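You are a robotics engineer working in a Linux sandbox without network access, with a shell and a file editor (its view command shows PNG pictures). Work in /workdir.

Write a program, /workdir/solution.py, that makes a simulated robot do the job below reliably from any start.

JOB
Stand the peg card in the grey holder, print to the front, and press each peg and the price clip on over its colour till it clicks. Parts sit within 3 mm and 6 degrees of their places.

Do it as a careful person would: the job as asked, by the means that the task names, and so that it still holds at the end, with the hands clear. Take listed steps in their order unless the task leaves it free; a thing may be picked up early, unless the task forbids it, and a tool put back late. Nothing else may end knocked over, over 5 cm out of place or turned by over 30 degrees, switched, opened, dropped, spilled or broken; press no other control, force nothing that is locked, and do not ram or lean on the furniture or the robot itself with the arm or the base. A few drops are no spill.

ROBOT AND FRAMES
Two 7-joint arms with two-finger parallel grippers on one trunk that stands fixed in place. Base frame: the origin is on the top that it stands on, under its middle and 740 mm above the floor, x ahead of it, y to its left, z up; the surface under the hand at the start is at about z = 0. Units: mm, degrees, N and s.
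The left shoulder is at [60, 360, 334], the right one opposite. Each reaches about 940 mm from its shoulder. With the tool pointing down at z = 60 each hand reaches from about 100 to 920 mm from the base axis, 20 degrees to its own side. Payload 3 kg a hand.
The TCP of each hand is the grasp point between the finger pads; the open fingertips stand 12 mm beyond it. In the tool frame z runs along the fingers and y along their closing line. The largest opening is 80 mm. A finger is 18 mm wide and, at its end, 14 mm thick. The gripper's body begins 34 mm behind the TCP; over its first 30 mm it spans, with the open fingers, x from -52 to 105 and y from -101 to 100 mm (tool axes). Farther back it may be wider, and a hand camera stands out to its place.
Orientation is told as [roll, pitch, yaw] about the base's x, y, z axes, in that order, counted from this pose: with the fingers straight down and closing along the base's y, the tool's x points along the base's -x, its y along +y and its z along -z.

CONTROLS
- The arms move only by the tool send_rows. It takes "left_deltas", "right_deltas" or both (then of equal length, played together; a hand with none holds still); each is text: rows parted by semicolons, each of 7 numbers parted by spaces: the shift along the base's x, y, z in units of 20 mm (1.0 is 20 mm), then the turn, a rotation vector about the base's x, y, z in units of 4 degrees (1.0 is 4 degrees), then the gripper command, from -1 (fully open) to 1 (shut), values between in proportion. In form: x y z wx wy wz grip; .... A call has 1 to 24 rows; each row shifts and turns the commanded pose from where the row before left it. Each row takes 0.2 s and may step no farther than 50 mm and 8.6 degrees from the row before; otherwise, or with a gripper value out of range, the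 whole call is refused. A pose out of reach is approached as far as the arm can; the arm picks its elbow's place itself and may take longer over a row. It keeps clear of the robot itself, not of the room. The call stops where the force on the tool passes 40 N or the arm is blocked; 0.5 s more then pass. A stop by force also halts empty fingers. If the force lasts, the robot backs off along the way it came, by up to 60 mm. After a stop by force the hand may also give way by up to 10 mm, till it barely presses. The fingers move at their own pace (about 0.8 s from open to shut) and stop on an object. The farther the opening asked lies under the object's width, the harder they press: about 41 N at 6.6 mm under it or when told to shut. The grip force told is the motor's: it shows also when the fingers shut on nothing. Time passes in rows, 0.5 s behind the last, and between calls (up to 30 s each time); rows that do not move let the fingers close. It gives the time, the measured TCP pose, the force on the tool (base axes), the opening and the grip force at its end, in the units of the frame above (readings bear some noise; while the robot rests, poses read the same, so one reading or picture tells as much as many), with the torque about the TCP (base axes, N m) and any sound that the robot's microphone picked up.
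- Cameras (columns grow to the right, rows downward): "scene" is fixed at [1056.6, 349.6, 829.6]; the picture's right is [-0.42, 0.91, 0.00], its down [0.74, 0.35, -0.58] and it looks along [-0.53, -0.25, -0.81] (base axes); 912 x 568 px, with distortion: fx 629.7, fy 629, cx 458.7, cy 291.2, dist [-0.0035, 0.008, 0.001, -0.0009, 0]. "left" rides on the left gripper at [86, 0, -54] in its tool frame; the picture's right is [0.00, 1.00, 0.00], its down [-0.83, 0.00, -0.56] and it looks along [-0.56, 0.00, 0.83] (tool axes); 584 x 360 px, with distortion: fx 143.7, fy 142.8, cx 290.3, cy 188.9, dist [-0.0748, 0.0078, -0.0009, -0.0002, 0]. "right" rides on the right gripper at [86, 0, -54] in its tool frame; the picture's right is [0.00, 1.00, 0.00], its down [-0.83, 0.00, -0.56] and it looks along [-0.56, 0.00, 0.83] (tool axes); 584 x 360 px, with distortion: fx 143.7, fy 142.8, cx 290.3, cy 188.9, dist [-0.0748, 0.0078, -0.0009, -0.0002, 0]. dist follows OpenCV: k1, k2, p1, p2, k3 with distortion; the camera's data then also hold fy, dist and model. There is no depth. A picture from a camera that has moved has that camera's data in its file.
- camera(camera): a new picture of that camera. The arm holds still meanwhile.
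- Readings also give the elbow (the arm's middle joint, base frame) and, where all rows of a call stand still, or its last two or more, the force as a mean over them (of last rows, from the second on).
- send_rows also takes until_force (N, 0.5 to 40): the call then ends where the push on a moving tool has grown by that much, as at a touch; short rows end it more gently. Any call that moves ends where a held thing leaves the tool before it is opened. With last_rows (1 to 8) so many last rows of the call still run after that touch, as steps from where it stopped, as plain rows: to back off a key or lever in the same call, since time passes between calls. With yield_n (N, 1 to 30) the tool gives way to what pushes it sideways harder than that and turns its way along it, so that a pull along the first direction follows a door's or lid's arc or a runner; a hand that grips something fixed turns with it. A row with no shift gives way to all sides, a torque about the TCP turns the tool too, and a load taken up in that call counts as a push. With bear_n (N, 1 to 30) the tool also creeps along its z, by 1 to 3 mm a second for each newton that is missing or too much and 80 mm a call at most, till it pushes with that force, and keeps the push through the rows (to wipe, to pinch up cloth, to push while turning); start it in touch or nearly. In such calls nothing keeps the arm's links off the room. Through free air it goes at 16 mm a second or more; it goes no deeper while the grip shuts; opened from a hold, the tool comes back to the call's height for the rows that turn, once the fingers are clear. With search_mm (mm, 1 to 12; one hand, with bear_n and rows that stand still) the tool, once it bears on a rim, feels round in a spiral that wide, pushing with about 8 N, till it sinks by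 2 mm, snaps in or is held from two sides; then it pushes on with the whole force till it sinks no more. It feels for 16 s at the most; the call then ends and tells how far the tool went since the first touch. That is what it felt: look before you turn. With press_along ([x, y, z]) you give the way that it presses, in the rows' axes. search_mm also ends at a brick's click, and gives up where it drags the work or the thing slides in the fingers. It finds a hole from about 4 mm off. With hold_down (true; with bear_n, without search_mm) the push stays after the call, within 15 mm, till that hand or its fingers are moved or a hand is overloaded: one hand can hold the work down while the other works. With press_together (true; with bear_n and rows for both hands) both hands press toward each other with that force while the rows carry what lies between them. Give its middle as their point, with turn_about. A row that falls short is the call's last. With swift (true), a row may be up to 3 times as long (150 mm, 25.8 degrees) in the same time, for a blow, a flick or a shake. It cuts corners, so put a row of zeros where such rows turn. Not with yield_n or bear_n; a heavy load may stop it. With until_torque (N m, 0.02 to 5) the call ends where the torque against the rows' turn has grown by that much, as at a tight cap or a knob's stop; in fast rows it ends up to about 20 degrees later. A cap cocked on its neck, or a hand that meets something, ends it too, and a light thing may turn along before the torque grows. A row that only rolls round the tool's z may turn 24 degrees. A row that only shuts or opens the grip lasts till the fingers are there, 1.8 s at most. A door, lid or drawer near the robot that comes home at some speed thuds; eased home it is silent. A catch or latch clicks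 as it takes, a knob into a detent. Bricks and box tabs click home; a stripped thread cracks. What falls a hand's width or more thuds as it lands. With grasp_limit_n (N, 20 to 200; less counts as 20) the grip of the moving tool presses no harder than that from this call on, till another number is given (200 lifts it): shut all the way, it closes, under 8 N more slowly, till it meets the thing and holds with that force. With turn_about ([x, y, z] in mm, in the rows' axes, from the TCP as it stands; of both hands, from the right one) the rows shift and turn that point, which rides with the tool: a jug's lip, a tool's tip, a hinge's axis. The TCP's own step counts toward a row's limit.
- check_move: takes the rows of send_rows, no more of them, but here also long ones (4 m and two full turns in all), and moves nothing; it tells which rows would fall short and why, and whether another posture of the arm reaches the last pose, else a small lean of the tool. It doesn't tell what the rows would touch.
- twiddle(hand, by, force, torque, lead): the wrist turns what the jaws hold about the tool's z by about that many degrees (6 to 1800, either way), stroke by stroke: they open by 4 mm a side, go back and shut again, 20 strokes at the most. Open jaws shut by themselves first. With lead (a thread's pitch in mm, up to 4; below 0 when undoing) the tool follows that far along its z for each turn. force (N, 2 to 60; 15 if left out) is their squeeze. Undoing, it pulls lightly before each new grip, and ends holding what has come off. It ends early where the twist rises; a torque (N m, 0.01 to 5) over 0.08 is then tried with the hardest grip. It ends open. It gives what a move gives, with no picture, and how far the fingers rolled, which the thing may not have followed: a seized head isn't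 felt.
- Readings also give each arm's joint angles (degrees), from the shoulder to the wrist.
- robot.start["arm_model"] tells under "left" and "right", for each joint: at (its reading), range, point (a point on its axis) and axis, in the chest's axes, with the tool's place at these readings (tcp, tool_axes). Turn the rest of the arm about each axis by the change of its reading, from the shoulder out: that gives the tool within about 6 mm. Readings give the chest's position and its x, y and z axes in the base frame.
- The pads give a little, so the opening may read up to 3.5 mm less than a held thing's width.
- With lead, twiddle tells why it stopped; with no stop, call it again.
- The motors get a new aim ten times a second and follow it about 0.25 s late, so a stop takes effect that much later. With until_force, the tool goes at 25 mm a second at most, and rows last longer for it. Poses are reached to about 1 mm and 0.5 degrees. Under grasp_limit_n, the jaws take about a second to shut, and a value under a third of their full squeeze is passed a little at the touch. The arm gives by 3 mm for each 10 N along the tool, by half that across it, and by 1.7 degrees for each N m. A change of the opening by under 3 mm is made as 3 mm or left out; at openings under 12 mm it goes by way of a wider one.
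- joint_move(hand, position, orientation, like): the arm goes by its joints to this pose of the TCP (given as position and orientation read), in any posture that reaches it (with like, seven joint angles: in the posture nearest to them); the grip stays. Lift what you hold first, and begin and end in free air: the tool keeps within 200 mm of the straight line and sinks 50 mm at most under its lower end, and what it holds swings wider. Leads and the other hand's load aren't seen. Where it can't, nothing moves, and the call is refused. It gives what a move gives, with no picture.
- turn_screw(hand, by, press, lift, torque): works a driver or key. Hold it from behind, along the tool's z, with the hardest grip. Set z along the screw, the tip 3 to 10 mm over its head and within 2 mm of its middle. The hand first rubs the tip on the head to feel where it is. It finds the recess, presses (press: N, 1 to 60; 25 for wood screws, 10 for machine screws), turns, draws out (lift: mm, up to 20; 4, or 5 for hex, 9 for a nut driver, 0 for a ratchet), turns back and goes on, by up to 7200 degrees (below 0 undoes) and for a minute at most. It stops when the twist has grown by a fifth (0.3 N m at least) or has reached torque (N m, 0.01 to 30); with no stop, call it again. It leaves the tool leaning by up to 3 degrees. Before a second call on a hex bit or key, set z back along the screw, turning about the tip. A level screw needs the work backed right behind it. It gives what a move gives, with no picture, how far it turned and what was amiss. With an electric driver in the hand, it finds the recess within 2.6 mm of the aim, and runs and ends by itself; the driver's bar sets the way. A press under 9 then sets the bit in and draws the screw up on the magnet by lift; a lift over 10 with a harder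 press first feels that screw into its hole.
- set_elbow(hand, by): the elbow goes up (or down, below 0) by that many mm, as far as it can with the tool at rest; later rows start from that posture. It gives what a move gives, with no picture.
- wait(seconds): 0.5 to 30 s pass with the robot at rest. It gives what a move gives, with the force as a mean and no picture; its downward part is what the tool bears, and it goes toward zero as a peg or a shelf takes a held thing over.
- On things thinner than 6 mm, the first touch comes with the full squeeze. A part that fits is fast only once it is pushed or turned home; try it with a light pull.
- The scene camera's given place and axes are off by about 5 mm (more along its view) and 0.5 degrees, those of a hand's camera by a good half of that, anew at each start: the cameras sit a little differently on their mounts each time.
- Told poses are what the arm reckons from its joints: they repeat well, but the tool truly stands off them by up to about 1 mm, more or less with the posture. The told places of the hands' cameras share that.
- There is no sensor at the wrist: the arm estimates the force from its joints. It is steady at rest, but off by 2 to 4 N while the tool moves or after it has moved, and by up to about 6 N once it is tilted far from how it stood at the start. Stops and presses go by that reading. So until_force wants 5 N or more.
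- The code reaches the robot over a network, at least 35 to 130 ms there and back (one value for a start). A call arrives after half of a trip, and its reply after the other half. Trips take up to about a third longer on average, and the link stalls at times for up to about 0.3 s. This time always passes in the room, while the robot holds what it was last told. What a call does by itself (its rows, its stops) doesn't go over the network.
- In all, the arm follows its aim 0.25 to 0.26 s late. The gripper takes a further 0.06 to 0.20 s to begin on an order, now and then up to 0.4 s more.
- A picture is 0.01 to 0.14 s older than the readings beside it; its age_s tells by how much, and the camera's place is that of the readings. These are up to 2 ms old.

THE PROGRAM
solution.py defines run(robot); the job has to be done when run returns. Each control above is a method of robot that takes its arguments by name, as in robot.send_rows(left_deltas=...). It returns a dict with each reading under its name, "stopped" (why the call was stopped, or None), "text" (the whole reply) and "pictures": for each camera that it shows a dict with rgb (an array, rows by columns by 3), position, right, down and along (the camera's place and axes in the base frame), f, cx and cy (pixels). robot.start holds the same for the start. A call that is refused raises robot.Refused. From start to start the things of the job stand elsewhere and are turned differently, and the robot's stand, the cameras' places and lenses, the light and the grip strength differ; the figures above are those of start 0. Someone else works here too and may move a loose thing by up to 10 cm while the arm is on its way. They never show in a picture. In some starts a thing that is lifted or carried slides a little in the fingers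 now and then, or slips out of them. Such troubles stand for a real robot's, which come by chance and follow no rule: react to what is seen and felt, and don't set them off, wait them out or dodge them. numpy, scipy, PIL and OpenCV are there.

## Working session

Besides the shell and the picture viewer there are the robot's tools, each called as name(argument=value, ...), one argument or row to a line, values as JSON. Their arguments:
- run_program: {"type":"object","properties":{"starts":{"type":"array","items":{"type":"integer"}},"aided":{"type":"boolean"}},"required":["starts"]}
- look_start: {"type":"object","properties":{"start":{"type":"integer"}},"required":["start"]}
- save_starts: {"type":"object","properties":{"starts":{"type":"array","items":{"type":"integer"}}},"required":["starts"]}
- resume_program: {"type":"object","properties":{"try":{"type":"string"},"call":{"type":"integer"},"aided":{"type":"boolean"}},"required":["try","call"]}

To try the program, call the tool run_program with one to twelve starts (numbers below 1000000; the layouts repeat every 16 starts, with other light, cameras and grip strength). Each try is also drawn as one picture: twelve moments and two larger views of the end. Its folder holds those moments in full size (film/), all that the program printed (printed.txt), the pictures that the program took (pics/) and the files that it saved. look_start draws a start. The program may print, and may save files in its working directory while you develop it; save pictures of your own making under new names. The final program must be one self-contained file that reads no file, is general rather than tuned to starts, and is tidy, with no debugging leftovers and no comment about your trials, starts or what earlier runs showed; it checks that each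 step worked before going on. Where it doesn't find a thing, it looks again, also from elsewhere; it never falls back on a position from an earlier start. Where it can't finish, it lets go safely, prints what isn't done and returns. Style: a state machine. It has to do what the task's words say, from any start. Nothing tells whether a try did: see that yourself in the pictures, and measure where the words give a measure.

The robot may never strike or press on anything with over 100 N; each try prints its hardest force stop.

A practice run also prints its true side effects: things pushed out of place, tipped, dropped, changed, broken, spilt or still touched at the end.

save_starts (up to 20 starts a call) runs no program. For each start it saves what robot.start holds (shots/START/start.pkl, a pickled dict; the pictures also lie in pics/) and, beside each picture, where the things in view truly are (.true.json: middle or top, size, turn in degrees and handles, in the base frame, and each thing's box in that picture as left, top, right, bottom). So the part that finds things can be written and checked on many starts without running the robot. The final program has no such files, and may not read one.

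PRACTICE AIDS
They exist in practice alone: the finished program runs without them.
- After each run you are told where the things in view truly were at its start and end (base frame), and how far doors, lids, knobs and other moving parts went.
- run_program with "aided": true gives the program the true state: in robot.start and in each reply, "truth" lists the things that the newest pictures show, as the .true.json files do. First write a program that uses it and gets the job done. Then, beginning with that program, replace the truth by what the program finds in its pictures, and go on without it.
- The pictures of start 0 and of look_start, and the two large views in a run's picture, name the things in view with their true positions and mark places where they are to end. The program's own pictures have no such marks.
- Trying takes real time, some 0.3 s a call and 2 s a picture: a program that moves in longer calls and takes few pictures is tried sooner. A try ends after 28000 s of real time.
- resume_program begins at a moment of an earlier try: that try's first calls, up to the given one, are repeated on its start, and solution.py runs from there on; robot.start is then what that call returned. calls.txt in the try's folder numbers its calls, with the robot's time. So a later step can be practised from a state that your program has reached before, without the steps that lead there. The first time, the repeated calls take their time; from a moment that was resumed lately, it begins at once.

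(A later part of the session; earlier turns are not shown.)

run_program(
  starts=[35,32,37,43],
  aided=true,
)

```text
start 35: the program ran to its end; ended at 370 s after 249 calls; force stops 0; side effects: none; picture: runs/017_start35/film.png
truly, at the start (base frame, mm): peg card middle [466.0, -2.0, 65.0], turned 10.0 degrees; red peg middle [481.0, -215.0, 46.0], turned -9.0 degrees; yellow peg middle [303.0, -187.0, 46.0], turned -9.0 degrees; green peg middle [774.0, -192.0, 46.0], turned 5.0 degrees; blue peg middle [702.0, -199.0, 46.0], turned 5.0 degrees; red peg middle [810.0, -189.0, 46.0], turned 5.0 degrees; yellow peg middle [410.0, -204.0, 46.0], turned -9.0 degrees; green peg middle [338.0, -192.0, 46.0], turned -9.0 degrees; blue peg middle [666.0, -202.0, 46.0], turned 5.0 degrees; red peg middle [738.0, -196.0, 46.0], turned 5.0 degrees; yellow peg middle [374.0, -198.0, 46.0], turned -9.0 degrees; green peg middle [846.0, -186.0, 46.0], turned 5.0 degrees; blue peg middle [445.0, -209.0, 46.0], turned -9.0 degrees; price clip middle [812.0, -3.0, 38.0], turned 32.0 degrees; leaflet middle [517.0, 276.0, 133.0], turned 20.0 degrees; card rest middle [466.0, -2.0, 14.0], turned 10.0 degrees
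truly, at the end (base frame, mm): peg card middle [549.0, -100.0, 63.0], turned 0.0 degrees; red peg middle [539.0, -216.0, 6.0], turned 135.0 degrees; yellow peg middle [404.0, -157.0, 13.0], turned -99.0 degrees; green peg middle [487.0, -100.0, 116.0], turned 0.0 degrees; blue peg middle [702.0, -199.0, 46.0], turned 5.0 degrees; red peg middle [827.0, -95.0, 6.0], turned 92.0 degrees; yellow peg middle [444.0, -209.0, 33.0], turned -9.0 degrees; green peg middle [338.0, -192.0, 46.0], turned -9.0 degrees; blue peg middle [666.0, -203.0, 46.0], turned 5.0 degrees; red peg middle [738.0, -196.0, 46.0], turned 5.0 degrees; yellow peg middle [374.0, -198.0, 46.0], turned -11.0 degrees; green peg middle [846.0, -187.0, 46.0], turned 5.0 degrees; blue peg middle [482.0, -215.0, 33.0], turned -8.0 degrees; price clip middle [731.0, -63.0, 26.0], turned 13.0 degrees; leaflet middle [517.0, 276.0, 133.0], turned 20.0 degrees
take_part: the blue peg is not where it was
take_part: the blue peg is not where it was
take_part: the blue peg is not where it was
take_part: the blue peg is not where it was
take_part: the blue peg is not where it was
take_part: the blue peg is not where it was
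take_part: the blue peg is not where it was
take_part: the blue peg is not where it was
take_part: the blue peg is not where it was
Not done: no part sits clicked and straight over bar 1 (red).
Not done: no part sits clicked and straight over bar 2 (yellow).
Not done: no part sits clicked and straight over bar 3 (green).
Not done: no part sits clicked and straight over bar 4 (blue).
Not done: no part sits clicked and straight over bar 5 (red).
Not done: no part sits clicked and straight over bar 6 (yellow).
Not done: no part sits clicked and straight over bar 7 (green).
Not done: no part sits clicked and straight over bar 8 (blue).
Not done: no part sits clicked and straight over bar 9 (red).
Not done: no part sits clicked and straight over bar 10 (yellow).
Not done: no part sits clicked and straight over bar 11 (green).
Not done: no part sits clicked and straight over bar 12 (blue).
Not done: no part sits clicked and straight over bar 13 (orange).

start 32: the program ran to its end; ended at 189 s after 145 calls; force stops 0; side effects: none; picture: runs/017_start32/film.png
truly, at the start (base frame, mm): peg card middle [466.0, -31.0, 65.0], turned 173.0 degrees; red peg middle [685.0, 178.0, 46.0], turned -168.0 degrees; yellow peg middle [861.0, 215.0, 46.0], turned -168.0 degrees; green peg middle [203.0, 229.0, 46.0], turned 172.0 degrees; blue peg middle [274.0, 219.0, 46.0], turned 172.0 degrees; red peg middle [167.0, 234.0, 46.0], turned 172.0 degrees; yellow peg middle [756.0, 193.0, 46.0], turned -168.0 degrees; green peg middle [826.0, 208.0, 46.0], turned -168.0 degrees; blue peg middle [310.0, 214.0, 46.0], turned 172.0 degrees; red peg middle [239.0, 224.0, 46.0], turned 172.0 degrees; yellow peg middle [791.0, 200.0, 46.0], turned -168.0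 degrees; green peg middle [132.0, 239.0, 46.0], turned 172.0 degrees; blue peg middle [720.0, 185.0, 46.0], turned -168.0 degrees; price clip middle [312.0, 114.0, 38.0], turned -174.0 degrees; card rest middle [466.0, -31.0, 14.0], turned 173.0 degrees; leaflet middle [474.0, -225.0, 133.0], turned 169.0 degrees
truly, at the end (base frame, mm): peg card middle [500.0, 50.0, 63.0], turned -180.0 degrees; red peg middle [671.0, 106.0, 6.0], turned 160.0 degrees; yellow peg middle [861.0, 215.0, 46.0], turned -168.0 degrees; green peg middle [203.0, 229.0, 46.0], turned 172.0 degrees; blue peg middle [274.0, 220.0, 46.0], turned 172.0 degrees; red peg middle [167.0, 234.0, 46.0], turned 172.0 degrees; yellow peg middle [627.0, 50.0, 112.0], turned -180.0 degrees; green peg middle [827.0, 208.0, 46.0], turned -168.0 degrees; blue peg middle [310.0, 215.0, 46.0], turned 172.0 degrees; red peg middle [566.0, 50.0, 112.0], turned -179.0 degrees; yellow peg middle [609.0, 130.0, 9.0], turned -157.0 degrees; green peg middle [132.0, 239.0, 46.0], turned 172.0 degrees; blue peg middle [720.0, 185.0, 46.0], turned -168.0 degrees; price clip middle [354.0, 78.0, 12.0], turned 180.0 degrees; leaflet middle [474.0, -225.0, 133.0], turned 169.0 degrees; card rest middle [466.0, -32.0, 14.0], turned 173.0 degrees

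start 37: the program ran to its end; ended at 199 s after 143 calls; force stops 0; side effects: none; picture: runs/017_start37/film.png
truly, at the start (base frame, mm): peg card middle [577.0, 29.0, 65.0], turned 6.0 degrees; red peg middle [382.0, -250.0, 46.0], turned -12.0 degrees; yellow peg middle [206.0, -211.0, 46.0], turned -12.0 degrees; green peg middle [712.0, -263.0, 46.0], turned -21.0 degrees; blue peg middle [645.0, -237.0, 46.0], turned -21.0 degrees; red peg middle [746.0, -276.0, 46.0], turned -21.0 degrees; yellow peg middle [311.0, -234.0, 46.0], turned -12.0 degrees; green peg middle [241.0, -219.0, 46.0], turned -12.0 degrees; blue peg middle [612.0, -224.0, 46.0], turned -21.0 degrees; red peg middle [679.0, -250.0, 46.0], turned -21.0 degrees; yellow peg middle [276.0, -227.0, 46.0], turned -12.0 degrees; green peg middle [780.0, -289.0, 46.0], turned -21.0 degrees; blue peg middle [346.0, -242.0, 46.0], turned -12.0 degrees; price clip middle [732.0, -129.0, 38.0], turned -28.0 degrees; leaflet middle [536.0, 201.0, 133.0], turned 2.0 degrees; card rest middle [577.0, 29.0, 14.0], turned 6.0 degrees
truly, at the end (base frame, mm): peg card middle [500.0, -50.0, 63.0], turned 0.0 degrees; red peg middle [449.0, -50.0, 110.0], turned 0.0 degrees; yellow peg middle [206.0, -212.0, 46.0], turned -13.0 degrees; green peg middle [439.0, -104.0, 9.0], turned -86.0 degrees; blue peg middle [645.0, -237.0, 46.0], turned -21.0 degrees; red peg middle [746.0, -276.0, 46.0], turned -21.0 degrees; yellow peg middle [360.0, -149.0, 34.0], turned -6.0 degrees; green peg middle [241.0, -220.0, 46.0], turned -13.0 degrees; blue peg middle [568.0, -205.0, 13.0], turned 159.0 degrees; red peg middle [678.0, -250.0, 46.0], turned -21.0 degrees; yellow peg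 middle [477.0, -50.0, 112.0], turned 0.0 degrees; green peg middle [780.0, -289.0, 46.0], turned -21.0 degrees; blue peg middle [346.0, -244.0, 46.0], turned -13.0 degrees; price clip middle [789.0, -158.0, 12.0], turned 166.0 degrees; leaflet middle [536.0, 201.0, 133.0], turned 2.0 degrees; card rest middle [577.0, 29.0, 14.0], turned 5.0 degrees

start 43: the program ran to its end; ended at 192 s after 155 calls; force stops 0; side effects: none; picture: runs/017_start43/film.png
truly, at the start (base frame, mm): peg card middle [531.0, 67.0, 65.0], turned -18.0 degrees; red peg middle [429.0, -166.0, 46.0], turned -17.0 degrees; yellow peg middle [257.0, -114.0, 46.0], turned -17.0 degrees; green peg middle [709.0, -179.0, 46.0], turned -9.0 degrees; blue peg middle [638.0, -168.0, 46.0], turned -9.0 degrees; red peg middle [744.0, -184.0, 46.0], turned -9.0 degrees; yellow peg middle [360.0, -145.0, 46.0], turned -17.0 degrees; green peg middle [291.0, -125.0, 46.0], turned -17.0 degrees; blue peg middle [602.0, -163.0, 46.0], turned -9.0 degrees; red peg middle [673.0, -174.0, 46.0], turned -9.0 degrees; yellow peg middle [326.0, -135.0, 46.0], turned -17.0 degrees; green peg middle [780.0, -190.0, 46.0], turned -9.0 degrees; blue peg middle [395.0, -156.0, 46.0], turned -17.0 degrees; price clip middle [741.0, -49.0, 38.0], turned 18.0 degrees; leaflet middle [615.0, 289.0, 133.0], turned -2.0 degrees; card rest middle [531.0, 67.0, 14.0], turned -18.0 degrees
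truly, at the end (base frame, mm): peg card middle [500.0, -48.0, 63.0], turned 0.0 degrees; red peg middle [285.0, -51.0, 8.0], turned 180.0 degrees; yellow peg middle [416.0, -107.0, 9.0], turned -138.0 degrees; green peg middle [728.0, -119.0, 6.0], turned -31.0 degrees; blue peg middle [458.0, -47.0, 116.0], turned -4.0 degrees; red peg middle [744.0, -184.0, 46.0], turned -9.0 degrees; yellow peg middle [361.0, -146.0, 46.0], turned -17.0 degrees; green peg middle [291.0, -125.0, 46.0], turned -17.0 degrees; blue peg middle [602.0, -163.0, 46.0], turned -9.0 degrees; red peg middle [629.0, -108.0, 6.0], turned 164.0 degrees; yellow peg middle [382.0, -114.0, 6.0], turned -34.0 degrees; green peg middle [780.0, -190.0, 46.0], turned -9.0 degrees; blue peg middle [395.0, -156.0, 46.0], turned -17.0 degrees; price clip middle [628.0, -47.0, 118.0], turned 0.0 degrees; card rest middle [531.0, 67.0, 14.0], turned -18.0 degrees; peg rail middle [343.0, -140.0, 15.0], turned -17.0 degrees
stand_card: the card does not go into the holder
```

```bash
cd /workdir && ls && wc -l src/*.py && cat src/10_base.py src/20_shapes.py
```

```text
dev
pics
runs
shots
solution.py
src
start0
   95 src/10_base.py
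  171 src/20_shapes.py
  194 src/30_pictures.py
   90 src/40_survey.py
  168 src/45_scene.py
  177 src/50_arm.py
  123 src/60_planner.py
  392 src/70_job.py
 1410 total
"""Stand the peg card in its holder, then press the pegs and the price clip on.

Units are mm, degrees and N. Poses are 4 x 4 matrices in the base frame. A hand's
frame lies at its TCP and equals the base's axes when the fingers point straight down
and close along y: its z runs back along the fingers, and the camera sits on its -x side.
A thing's frame lies at the middle of its foot, with x along the card or rail.
"""
import itertools
from collections import Counter
from contextlib import suppress
from dataclasses import dataclass, replace
from functools import cached_property, lru_cache

import cv2
import numpy as np
from scipy.spatial.transform import Rotation


# ---------------------------------------------------------------- poses

def pose(place=(0, 0, 0), yaw=0.0, pitch=0.0, roll=0.0):
    T = np.eye(4)
    T[:3, :3] = Rotation.from_euler('xyz', [roll, pitch, yaw], degrees=True).as_matrix()
    T[:3, 3] = place
    return T


def shift(x=0.0, y=0.0, z=0.0):
    T = np.eye(4)
    T[:3, 3] = x, y, z
    return T


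def from_twist(twist):
    T = shift(*twist[:3])
    T[:3, :3] = Rotation.from_rotvec(twist[3:], degrees=True).as_matrix()
    return T


def to_twist(T):
    return np.r_[T[:3, 3], Rotation.from_matrix(T[:3, :3]).as_rotvec(degrees=True)]


def inverse(T):
    return np.linalg.inv(T)


def apply(T, points):
    return np.asarray(points) @ T[:3, :3].T + T[:3, 3]


def yaw_of(T):
    return np.degrees(np.arctan2(T[1, 0], T[0, 0]))


def facing_like(T, other):
    """The pose, turned half round if that makes it face the way the other does."""
    return T @ pose(yaw=180 * (T[:3, 0] @ other[:3, 0] < 0))


def raised(T, height):
    return shift(z=height) @ T


def at_height(T, z):
    return raised(T, z - T[2, 3])


def wrap(angle, period=360):
    return (angle + period / 2) % period - period / 2


def distance(A, B):
    return np.linalg.norm(A[:3, 3] - B[:3, 3])


def unit(vectors):
    return vectors / (np.linalg.norm(vectors, axis=-1, keepdims=True) + 1e-9)


def ramp(value, zero, one):
    return np.clip((value - zero) / (one - zero), 0, 1)


def evenly(a, b, step):
    return np.linspace(a, b, int(np.ceil(np.linalg.norm(b - a) / step)) + 1)


def box_points(box, step):
    """Points on the faces of a box that is given as three (low, high) pairs."""
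    axes = [evenly(low, high, step) for low, high in box]
    grid = np.stack(np.meshgrid(*axes), -1).reshape(-1, 3)
    return grid[np.isclose(grid[:, :, None], np.array(box)).any((1, 2))]


# ---------------------------------------------------------------- shapes of the things

PEG_COLOURS = ('red', 'yellow', 'green', 'blue')
CLIP_COLOUR = 'orange'
BAR_PLACES = [-133.9 + 21 * i for i in range(12)] + [128.0]
CARD_EDGE = 105.0       # height of the card's top edge between its teeth
HOLDER_FLOOR = 8.0
REST_FLOOR = 10.0
RAIL_FLOOR = 12.0
LEAFLET_SLOPE = 0.51    # mm back for each mm up

# Weights of red, green and blue whose sum drops when an edge is crossed outward.
TONES = {
    'red': (1, -1, 0), 'yellow': (.5, .5, -1), 'green': (-.8, 1, -.6), 'blue': (-1, 0, 1),
    'orange': (1, 0, -1), 'wood': (1, -1, 0), 'grey': (.5, -1, .5), 'light': (.3, .4, .3),
    'paper': (1, -.7, .3), 'navy': (-.6, -.4, 0), 'red bar': (0, -.6, -.4), 'yellow bar': (0, 0, -1),
    'green bar': (-.5, 0, -.5), 'blue bar': (-.7, -.3, 0), 'orange bar': (0, -.2, -.8),
}


class Shape:
    """Convex solids, and points along the edges by which a camera can place them."""

    def __init__(self, step):
        self.step = step
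        self.lines, self.planes, self.cloud = [], [], []

    def edge(self, a, b, faces, outward, tone, outline=False):
        """An outline shows where just one of its two faces does; a mark where the first does."""
        self.lines.append((a, b, faces[0], faces[-1], outward, TONES[tone], [outline] * 3))

    def prism(self, span, profile, tone=None):
        """A convex (y, z) profile drawn out along x."""
        corners = np.c_[np.zeros(len(profile)), profile]
        following = np.roll(corners, -1, 0)
        normals = unit(np.cross(following - corners, (1, 0, 0)))
        normals *= np.sign(normals[0] @ (corners[0] - corners.mean(0)))
        ends = [(np.array([x, 0., 0.]), np.array([side, 0., 0.]))
                for x, side in zip(sorted(span), (-1, 1))]
        planes = [np.r_[n, -n @ p] for p, n in [*zip(corners, normals), *ends]]
        self.planes.append(planes + planes[:1] * (8 - len(planes)))
        rim = np.vstack([evenly(a, b, max(self.step, 6)) for a, b in zip(corners, following)])
        self.cloud += [rim + x for x in evenly(ends[0][0], ends[1][0], max(self.step, 6))]
        if tone is None:
            return
        for a, b, face, before in zip(corners, following, normals, np.roll(normals, 1, 0)):
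            self.edge(a + ends[0][0], a + ends[1][0], (before, face), before + face, tone, True)
            for x, end in ends:
                self.edge(a + x, b + x, (end, face), end + face, tone, True)

    def box(self, x, y, z, tone=None):
        self.prism(x, [(y[0], z[0]), (y[1], z[0]), (y[1], z[1]), (y[0], z[1])], tone)

    def finish(self):
        lines = np.array(self.lines, float)
        lengths = np.linalg.norm(lines[:, 1] - lines[:, 0], axis=1)
        counts = np.round(lengths / self.step - .2).astype(int)
        parts = np.concatenate([(np.arange(n) + .75) / (n + .5) for n in counts])
        a, b, self.face, self.other_face, self.outward, self.tone, outline = \
            np.repeat(lines, counts, 0).transpose(1, 0, 2)
        self.points = a + parts[:, None] * (b - a)
        self.tangent = unit(b - a)
        self.outline = outline[:, 0] > 0
        self.planes = np.array(self.planes)
        self.cloud = np.unique(np.vstack(self.cloud), axis=0)
        self.bounds = np.c_[self.cloud.min(0), self.cloud.max(0)]
        return self


def card_shape(bar_colours):
    shape, y, front = Shape(7), -1.5, [(0, -1, 0)]
    for x, colour in zip(BAR_PLACES, bar_colours):
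        half, tone = 12.6 if colour == CLIP_COLOUR else 6.5, colour + ' bar'
        for side, z in ((-1, 55), (1, 103.2)):
            shape.edge((x + side * half, y, 57), (x + side * half, y, 101), front, (side, 0, 0), tone)
            shape.edge((x - half + 2, y, z), (x + half - 2, y, z), front, (0, 0, side), tone)
    for side, z in ((-1, 23.8), (1, 51.3)):
        shape.edge((-148, y, z), (148, y, z), front, (0, 0, side), 'navy')
    shape.box((-150, 150), (-1.5, 1.5), (0, CARD_EDGE), 'light')
    for x in [place - 10.5 for place in BAR_PLACES[:-1]] + [109.5, 146]:
        shape.box((x - 3, x + 3), (-1.5, 1.5), (CARD_EDGE, 110))
    return shape.finish()


def holder_shape():
    shape, top = Shape(5), 29.5
    shape.box((-161.4, 161.4), (-21.6, 21.6), (0, HOLDER_FLOOR), 'grey')
    for s in (-1, 1):
        shape.box((s * 161.4, s * 183.7), (-11.7, 11.7), (0, 3.2), 'grey')
        shape.box((-151, 151), (s * 4.1, s * 13.7), (HOLDER_FLOOR, top), 'grey')
        shape.box((s * 153.4, s * 159.9), (-13.7, 13.7), (HOLDER_FLOOR, top), 'grey')
        for y, seen_from, way in ((4.1, (0, 0, 1), -1), (13.7, (0, s * .93, .37), 1)):
            shape.edge((-150, s * y, top), (150, s * y, top), [seen_from], (0, s * way, 0), 'light')
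        for x, seen_from, way in ((153.4, (-s * .7, 0, .7), -1), (159.9, (s, 0, 0), 1)):
            shape.edge((s * x, -13, top), (s * x, 13, top), [seen_from], (s * way, 0, 0), 'light')
    return shape.finish()


def slot_depth(colour):
    return 22.0 if colour == CLIP_COLOUR else 38.0


@lru_cache(None)
def part_shape(colour):
    """A peg or, in its colour, the price clip: a head on two legs."""
    shape = Shape(3)
    if colour == CLIP_COLOUR:
        span, head = (-11.75, 11.75), [(5.2, 22), (5.1, 51.6)]
        leg = [(4.2, 0), (5.3, 0), (5.2, 22), (2, 22), (2, 6)]
    else:
        span, head = (-5.75, 5.75), [(7, 38.5), (8.15, 61.5), (6, 67.5)]
        leg = [(4.8, 0.4), (6.4, 0.4), (8.1, 27), (7, 38.5), (2, 38.5), (2, 8)]
    shape.prism(span, head + [(-y, z) for y, z in reversed(head)], colour)
    for side in (-1, 1):
        shape.prism(span, [(side * y, z) for y, z in leg], colour)
    return shape.finish()


def rail_shape(length):
    shape = Shape(6)
    shape.box((-length / 2, length / 2), (-26, 26), (0, RAIL_FLOOR), 'wood')
    shape.box((-length / 2 + 4, length / 2 - 4), (-1.2, 1.2), (RAIL_FLOOR, 30))
    return shape.finish()


def rest_shape():
    shape = Shape(6)
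    shape.box((-100, 100), (-26, 26), (0, REST_FLOOR), 'wood')
    for x, y in itertools.product((-1, 1), repeat=2):
        shape.box((x * 56, x * 94), (y * 2, y * 16), (REST_FLOOR, 28))
    return shape.finish()


def leaflet_shape():
    shape = Shape(10)
    shape.prism((-210, 210), [(0, 0), (2, 0), (265 * LEAFLET_SLOPE + 2, 265), (265 * LEAFLET_SLOPE, 265)], 'paper')
    return shape.finish()


def hand_boxes(opening):
    """Boxes round the fingers, the body, the camera with its clamp, and the wrist."""
    inner = opening / 2
    fingers = [((-half, half), sorted((side * inner, side * (inner + thick))), z)
               for side in (-1, 1)
               for half, thick, z in ((9, 14, (-12, 9)), (10, 21, (9, 20)), (11, 28, (20, 34)))]
    return np.array(fingers + [((-32, 32), (-102, 102), (34, 100)), ((30, 53), (-25, 25), (34, 100)),
                               ((-107, -30), (-25, 25), (34, 115)), ((-55, 55), (-55, 55), (100, 250))])


class Thing:
    def __init__(self, name, shape, T, colour=None):
        self.name, self.shape, self.T, self.colour = name, shape, T, colour
        self.riders = ()        # things that sit on it and move with it

    def move_to(self, T):
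        for rider in self.riders:
            rider.T = T @ inverse(self.T) @ rider.T
        self.T = T

    def first_hit(self, eye, points):
        """The share of the way from the eye to each point at which the thing is met."""
        back, planes = inverse(self.T), self.shape.planes
        eye, points = apply(back, eye), apply(back, points)
        rate = planes[..., :3] @ (points - eye).T
        rate[np.abs(rate) < 1e-9] = 1e-9
        share = -(planes[..., :3] @ eye + planes[..., 3])[..., None] / rate
        enter = np.where(rate < 0, share, 0).max(1)
        leave = np.where(rate > 0, share, np.inf).min(1)
        return np.where(enter < leave, enter, np.inf).min(0)
```

```bash
cd /workdir && cat src/30_pictures.py src/40_survey.py
```

```text
# ---------------------------------------------------------------- pictures

TABLE_COLOUR = np.array([122., 148., 120.])     # each picture is balanced to make the top this
MOUNT_ERROR = np.array([3, 3, 4, .3, .3, .3])
POSE_ERROR = np.array([.3, .3, .3, .05, .05, .05])
ON_TABLE = (20, 20, 0, 0, 0, 10)                # play of a thing that stands on a known level
NEARLY_KNOWN = (2, 2, 0, 0, 0, 1)


def told_pose(data):
    u, _, vt = np.linalg.svd(np.array([data['right'], data['down'], data['along']]).T)
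    T = shift(*data['position'])
    T[:3, :3] = u @ vt
    return T


class Picture:
    """A picture with its lens. mount is the camera's error, shared by all its pictures."""

    def __init__(self, data, mount, hand=None, opening=0.0):
        self.data, self.mount, self.hand = data, mount, hand
        self.told = told_pose(data)
        self.slack = np.zeros(6)
        self.free = np.ones(data['rgb'].shape[:2], np.float32)
        if hand is not None:
            for box in hand_boxes(opening)[:7]:
                outline = self.project(apply(hand, box_points(box + [-1, 1], 12)))
                cv2.fillConvexPoly(self.free, cv2.convexHull(outline.round().astype(np.int32)), 0)
        self.free = cv2.erode(self.free, np.ones((5, 5)), borderValue=0)
        self.rgb = data['rgb'].astype(np.float32)
        self.balance()

    def balance(self):
        pixels = self.project(box_points(((150, 900), (-390, 390), (0, 0)), 15))
        colours = self.read(self.rgb, pixels)[self.shows(pixels)]
        green = 1 - colours[:, ::2].mean(1) / (colours[:, 1] + 1)
        top = colours[(green > .09) & (green < .4)]
        if len(top) > 30:
            self.rgb *= (TABLE_COLOUR / np.median(top, 0)).astype(np.float32)

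    @property
    def T(self):
        return self.told @ from_twist(self.mount + self.slack)

    def project(self, points):
        data, local = self.data, apply(inverse(self.T), points)
        depth = np.maximum(local[..., 2], .2 * np.hypot(local[..., 0], local[..., 1]) + 1e-6)
        x, y = local[..., 0] / depth, local[..., 1] / depth
        k1, k2, p1, p2, k3 = data.get('dist', np.zeros(5))
        r2 = x * x + y * y
        gain = 1 + r2 * (k1 + r2 * (k2 + r2 * k3))
        u = data['f'] * (x * gain + 2 * p1 * x * y + p2 * (r2 + 2 * x * x))
        v = data.get('fy', data['f']) * (y * gain + p1 * (r2 + 2 * y * y) + 2 * p2 * x * y)
        return np.stack([u + data['cx'] - .5, v + data['cy'] - .5], -1)

    @staticmethod
    def read(image, pixels, method=cv2.INTER_LINEAR):
        grid = pixels.astype(np.float32).reshape(-1, pixels.shape[-2], 2)
        return cv2.remap(image, grid, None, method).reshape(pixels.shape[:-1] + image.shape[2:])

    def shows(self, pixels):
        return self.read(self.free, pixels) > .9

    @cached_property
    def colours(self):
        """For each colour's name, how much (0 to 1) each pixel is of that colour."""
        h, s, v = cv2.split(cv2.cvtColor(self.rgb / 255, cv2.COLOR_RGB2HSV))
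        green = 1 - self.rgb[..., ::2].mean(2) / (self.rgb[..., 1] + 1)

        def hue(middle, half, soft):
            return ramp(np.abs(wrap(h - middle)), half + soft, half - soft)

        vivid = ramp(s * v, .45, .56)
        return {
            'red': hue(2, 15, 3) * ramp(s, .35, .5),
            'yellow': hue(54, 13, 2) * ramp(s, .45, .6),
            'green': hue(125, 35, 10) * ramp(s, .33, .47),
            'blue': hue(215, 20, 6) * ramp(s, .3, .45),
            'orange': hue(27, 9, 2) * np.maximum(vivid, ramp(s, .86, .94) * ramp(v, .35, .45)),
            'wood': hue(33, 11, 4) * ramp(s, .28, .42) * (1 - vivid),
            'grey': ramp(green, .13, .07) * ramp(s, .35, .22) * ramp(v, .58, .48),
            'white': ramp(green, .13, .08) * ramp(s, .32, .22) * ramp(v, .45, .6),
            'table': hue(118, 35, 10) * ramp(green, .09, .13) * ramp(s, .47, .33),
        }

    def edges(self, thing, others, reach):
        """Where the thing's edges truly lie, up to reach mm from where its pose puts them.

        Gives the edge points, how their pixels change across the edge as they move,
        the offsets found in pixels, the pixels searched, and a weight for each.
        """
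        shape, R, eye = thing.shape, thing.T[:3, :3], self.T[:3, 3]
        points = apply(thing.T, shape.points)
        view = unit(eye - points)
        facing, other = np.sum(shape.face @ R.T * view, 1), np.sum(shape.other_face @ R.T * view, 1)
        keep = np.where(shape.outline, facing * other < 0, facing > .15)
        keep = np.flatnonzero(keep & self.shows(self.project(points)))
        points, tangent = points[keep], shape.tangent[keep] @ R.T
        out = unit(np.cross(tangent, view[keep]))
        out *= np.sign(np.sum(out * (shape.outward[keep] @ R.T), 1))[:, None]
        nearly = 1 - 1 / np.linalg.norm(eye - points, axis=1)
        seen = thing.first_hit(eye, points) > nearly
        seen &= ~shape.outline[keep] | np.isinf(thing.first_hit(eye, points + .7 * out))
        for cover, side in itertools.product(others, (-1.5, 1.5)):
            if cover is not thing:
                seen &= cover.first_hit(eye, points + side * out) > nearly
        if seen.sum() < 3:
            return None
        points, tangent, out, tone = points[seen], tangent[seen], out[seen], shape.tone[keep][seen]

        pixels, *moved = self.project(points + np.r_[np.zeros((1, 3)), np.eye(3) / 10][:, None])
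        rates = np.stack(moved - pixels, -1) * 10
        along = np.einsum('nij,nj->ni', rates, tangent)
        density, along = np.linalg.norm(along, axis=1) * shape.step, unit(along)
        across = along[:, ::-1] * [1, -1]
        scale = np.einsum('ni,nij,nj->n', across, rates, out)
        across *= np.sign(scale)[:, None]
        searched = np.clip(reach * np.abs(scale), 1.5, 12)
        steps = np.linspace(-1, 1, 25)
        offsets = searched[:, None] * steps
        drop = 0
        for side, aside in itertools.product((-1, 1), (-1, 0, 1)):
            at = (pixels + aside * along)[:, None] + (offsets + .8 * side)[..., None] * across[:, None]
            drop = drop - side / 3 * np.einsum('nkc,nc->nk', self.read(self.rgb, at, cv2.INTER_CUBIC), tone)
        drop *= self.shows(pixels[:, None] + offsets[..., None] * across[:, None])
        peak = (drop[:, 1:-1] >= drop[:, :-2]) & (drop[:, 1:-1] > drop[:, 2:])
        score = np.where(peak, drop[:, 1:-1] * np.exp(-.7 * steps[1:-1] ** 2), 0)
        rows, best = np.arange(len(score)), score.argmax(1) + 1
        before, top, after = (drop[rows, best + k] for k in (-1, 0, 1))
        between = (before - after) / np.minimum(before - 2 * top + after, -1e-6) / 2
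        found = score.max(1) > 4
        offset = np.where(found, offsets[rows, best] + between * searched / 12, searched)
        weight = found * top ** 2 / (top ** 2 + 15 ** 2) * np.minimum(1, density / 2.5)
        return points, np.einsum('ni,nij->nj', across, rates), offset, searched, weight


def twist_rates(T, points, gradient):
    local = gradient @ T[:3, :3]
    return np.hstack([local, np.radians(np.cross(apply(inverse(T), points), local))])


def fit(pictures, play, others=(), reaches=(6, 4, 2.5, 1.5, 1.5), calibrate=False):
    """Move things until their edges lie on those in the pictures.

    play tells for each thing how far it may shift along and turn about its own axes.
    With calibrate, the mount of the camera that took the pictures is corrected too.
    Gives for each thing the share of its visible edge points that found their edge.
    """
    things = list(play)
    pieces = [(i, thing, piece) for i, thing in enumerate(things) for piece in (thing, *thing.riders)]
    others = {*others, *things}
    first = [thing.T for thing in things]
    spread = [*play.values(), MOUNT_ERROR * calibrate] + [POSE_ERROR * (len(pictures) > 1)] * len(pictures)
    stiffness = np.maximum(np.concatenate(spread), 1e-4) ** -2.
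    for reach in reaches:
        state = np.concatenate([to_twist(inverse(T) @ thing.T) for T, thing in zip(first, things)]
                               + [pictures[0].mount * calibrate] + [p.slack for p in pictures])
        normal, right = np.diag(stiffness), -stiffness * state
        hits = {thing: [] for thing in things}
        for (i, thing, piece), (k, picture) in itertools.product(pieces, enumerate(pictures)):
            found = picture.edges(piece, others, reach)
            if found is None:
                continue
            points, gradient, offset, searched, weight = found
            hits[thing].extend((np.abs(offset) < 1) & (weight > 0))
            camera = -twist_rates(picture.T, points, gradient)
            rates = np.hstack([twist_rates(thing.T, points, gradient), camera, camera])
            columns = (6 * np.array([[i], [len(things)], [len(things) + 1 + k]]) + np.arange(6)).ravel()
            weight = 4 * weight / (1 + (offset / (.3 * searched)) ** 2)
            normal[np.ix_(columns, columns)] += rates.T @ (rates * weight[:, None])
            right[columns] += rates.T @ (weight * offset)
        steps = np.linalg.solve(normal, right).reshape(-1, 6)
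        for thing, step in zip(things, steps):
            thing.move_to(thing.T @ from_twist(step))
        pictures[0].mount += steps[len(things)] * calibrate
        for picture, step in zip(pictures, steps[len(things) + 1:]):
            picture.slack += step
    return {thing: np.sum(found) / max(len(found), 8) for thing, found in hits.items()}


def best_fit(pictures, thing, guesses, play, others, reaches, enough=.88):
    """Fit the thing from one guess after another, and keep the best. Gives its share of edges."""
    best, best_T = 0.0, thing.T
    for guess in guesses:
        thing.move_to(guess)
        seen = fit(pictures, {thing: play}, others, reaches)[thing]
        if seen > best:
            best, best_T = seen, thing.T
        if best > enough:
            break
    thing.move_to(best_T)
    return best


# ---------------------------------------------------------------- finding the things

def probes(colour, xs, ys, z, weight):
    return [(colour, x, y, z, weight / (len(xs) * len(ys))) for x in xs for y in ys]


def spread(half, count):
    return np.linspace(-half, half, count)


def plinth_probes(colour, half_length, half_width, z, count):
    """A low block of one colour with bare table round it."""
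    xs = spread(half_length - 6, count)
    return (probes(colour, xs, spread(half_width - 6, 2), z, .7)
            + probes('table', xs, spread(half_width + 14, 2), 0, .3)
            + probes(colour, xs, spread(half_width + 14, 2), z, -.4)
            + probes(colour, spread(half_length + 8, 2), spread(half_width - 6, 2), z, -.2))


HOLDER_PROBES = plinth_probes('grey', 162, 20, 10, 12)
RAIL_PROBES = plinth_probes('wood', 110, 26, RAIL_FLOOR, 8)
CLIP_PROBES = ([probe for z in (30, 45, 59) for probe in probes(CLIP_COLOUR, spread(8, 3), [0], z, 1 / 3)]
               + probes(CLIP_COLOUR, spread(8, 3), spread(12, 2), 62, -.3))
CARD_PROBES = (probes('blue', spread(142, 12), [0], REST_FLOOR + 37, .35)
               + probes('white', spread(130, 2), [0], REST_FLOOR + 14, .15)
               + probes(CLIP_COLOUR, BAR_PLACES[-1] + spread(6, 3), [0], REST_FLOOR + 68, .15)
               + probes(CLIP_COLOUR, BAR_PLACES[-1] + spread(6, 3), [0], REST_FLOOR + 94, .15)
               + [probe for colour in PEG_COLOURS for z in (68, 94)
                  for probe in probes(colour, BAR_PLACES[:-1], [0], REST_FLOOR + z, .2)])
LEAFLET_PROBES = (probes('table', spread(195, 6), [-14], 0, .3)
                  + probes('table', spread(195, 6), [7], 14, -.3)
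                  + [probe for z in (14, 80, 160) for y in [z * LEAFLET_SLOPE]
                     for probe in probes('white', spread(198, 5), [y], z, .1)
                     + probes('table', spread(198, 2), [y], z, -.4)
                     + probes('table', spread(225, 2), [y], z, .2)])


class Plan:
    """Maps of the table on which several pictures vote for a colour at a height."""

    CELL = 3.0
    CORNER = np.array([30., -510.])
    SIZE = (340, 350)

    def __init__(self, pictures):
        self.pictures, self.pixels, self.layers = pictures, {}, {}
        self.cells = self.CORNER + self.CELL * np.indices(self.SIZE)[::-1].transpose(1, 2, 0)

    def layer(self, colour, z):
        if z not in self.pixels:
            points = np.dstack([self.cells, np.full(self.SIZE, z)])
            self.pixels[z] = [picture.project(points) for picture in self.pictures]
        if (colour, z) not in self.layers:
            votes = voters = 0
            for picture, pixels in zip(self.pictures, self.pixels[z]):
                shown = picture.shows(pixels)
                votes = votes + shown * picture.read(picture.colours[colour], pixels)
                voters = voters + shown
            self.layers[colour, z] = (votes / np.maximum(voters, 2)).astype(np.float32)
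        return self.layers[colour, z]

    def near(self, thing, margin):
        """The cells within a margin of the ground that a thing covers."""
        outline = (apply(thing.T, thing.shape.cloud)[:, :2] - self.CORNER) / self.CELL
        outside = np.ones(self.SIZE, np.uint8)
        cv2.fillConvexPoly(outside, cv2.convexHull(outline.round().astype(np.int32)), 0)
        return cv2.distanceTransform(outside, cv2.DIST_L2, 5) * self.CELL <= margin

    def search(self, pattern, yaws, least, count=1, apart=0.0, barred=None):
        """The best poses on the table for a pattern of probes."""
        pad = int(max(np.hypot(x, y) for _, x, y, _, _ in pattern) / self.CELL) + 2
        padded = {(colour, z): np.pad(self.layer(colour, z), pad) for colour, _, _, z, _ in pattern}
        best, best_yaw = np.full(self.SIZE, -1, np.float32), np.zeros(self.SIZE)
        for yaw in yaws:
            score, turn = np.zeros(self.SIZE, np.float32), pose(yaw=yaw)[:2, :2]
            for colour, x, y, z, weight in pattern:
                i, j = pad + np.round(turn @ (x, y) / self.CELL).astype(int)
                score += np.float32(weight) * padded[colour, z][j:j + self.SIZE[0], i:i + self.SIZE[1]]
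            best_yaw[score > best] = yaw
            best = np.maximum(best, score)
        if barred is not None:
            best[barred] = -1
        found = []
        while len(found) < count and best.max() > least:
            cell = np.unravel_index(best.argmax(), self.SIZE)
            found.append(pose((*self.cells[cell], 0), best_yaw[cell]))
            best[np.linalg.norm(self.cells - self.cells[cell], axis=2) <= apart] = -1
        return found
```

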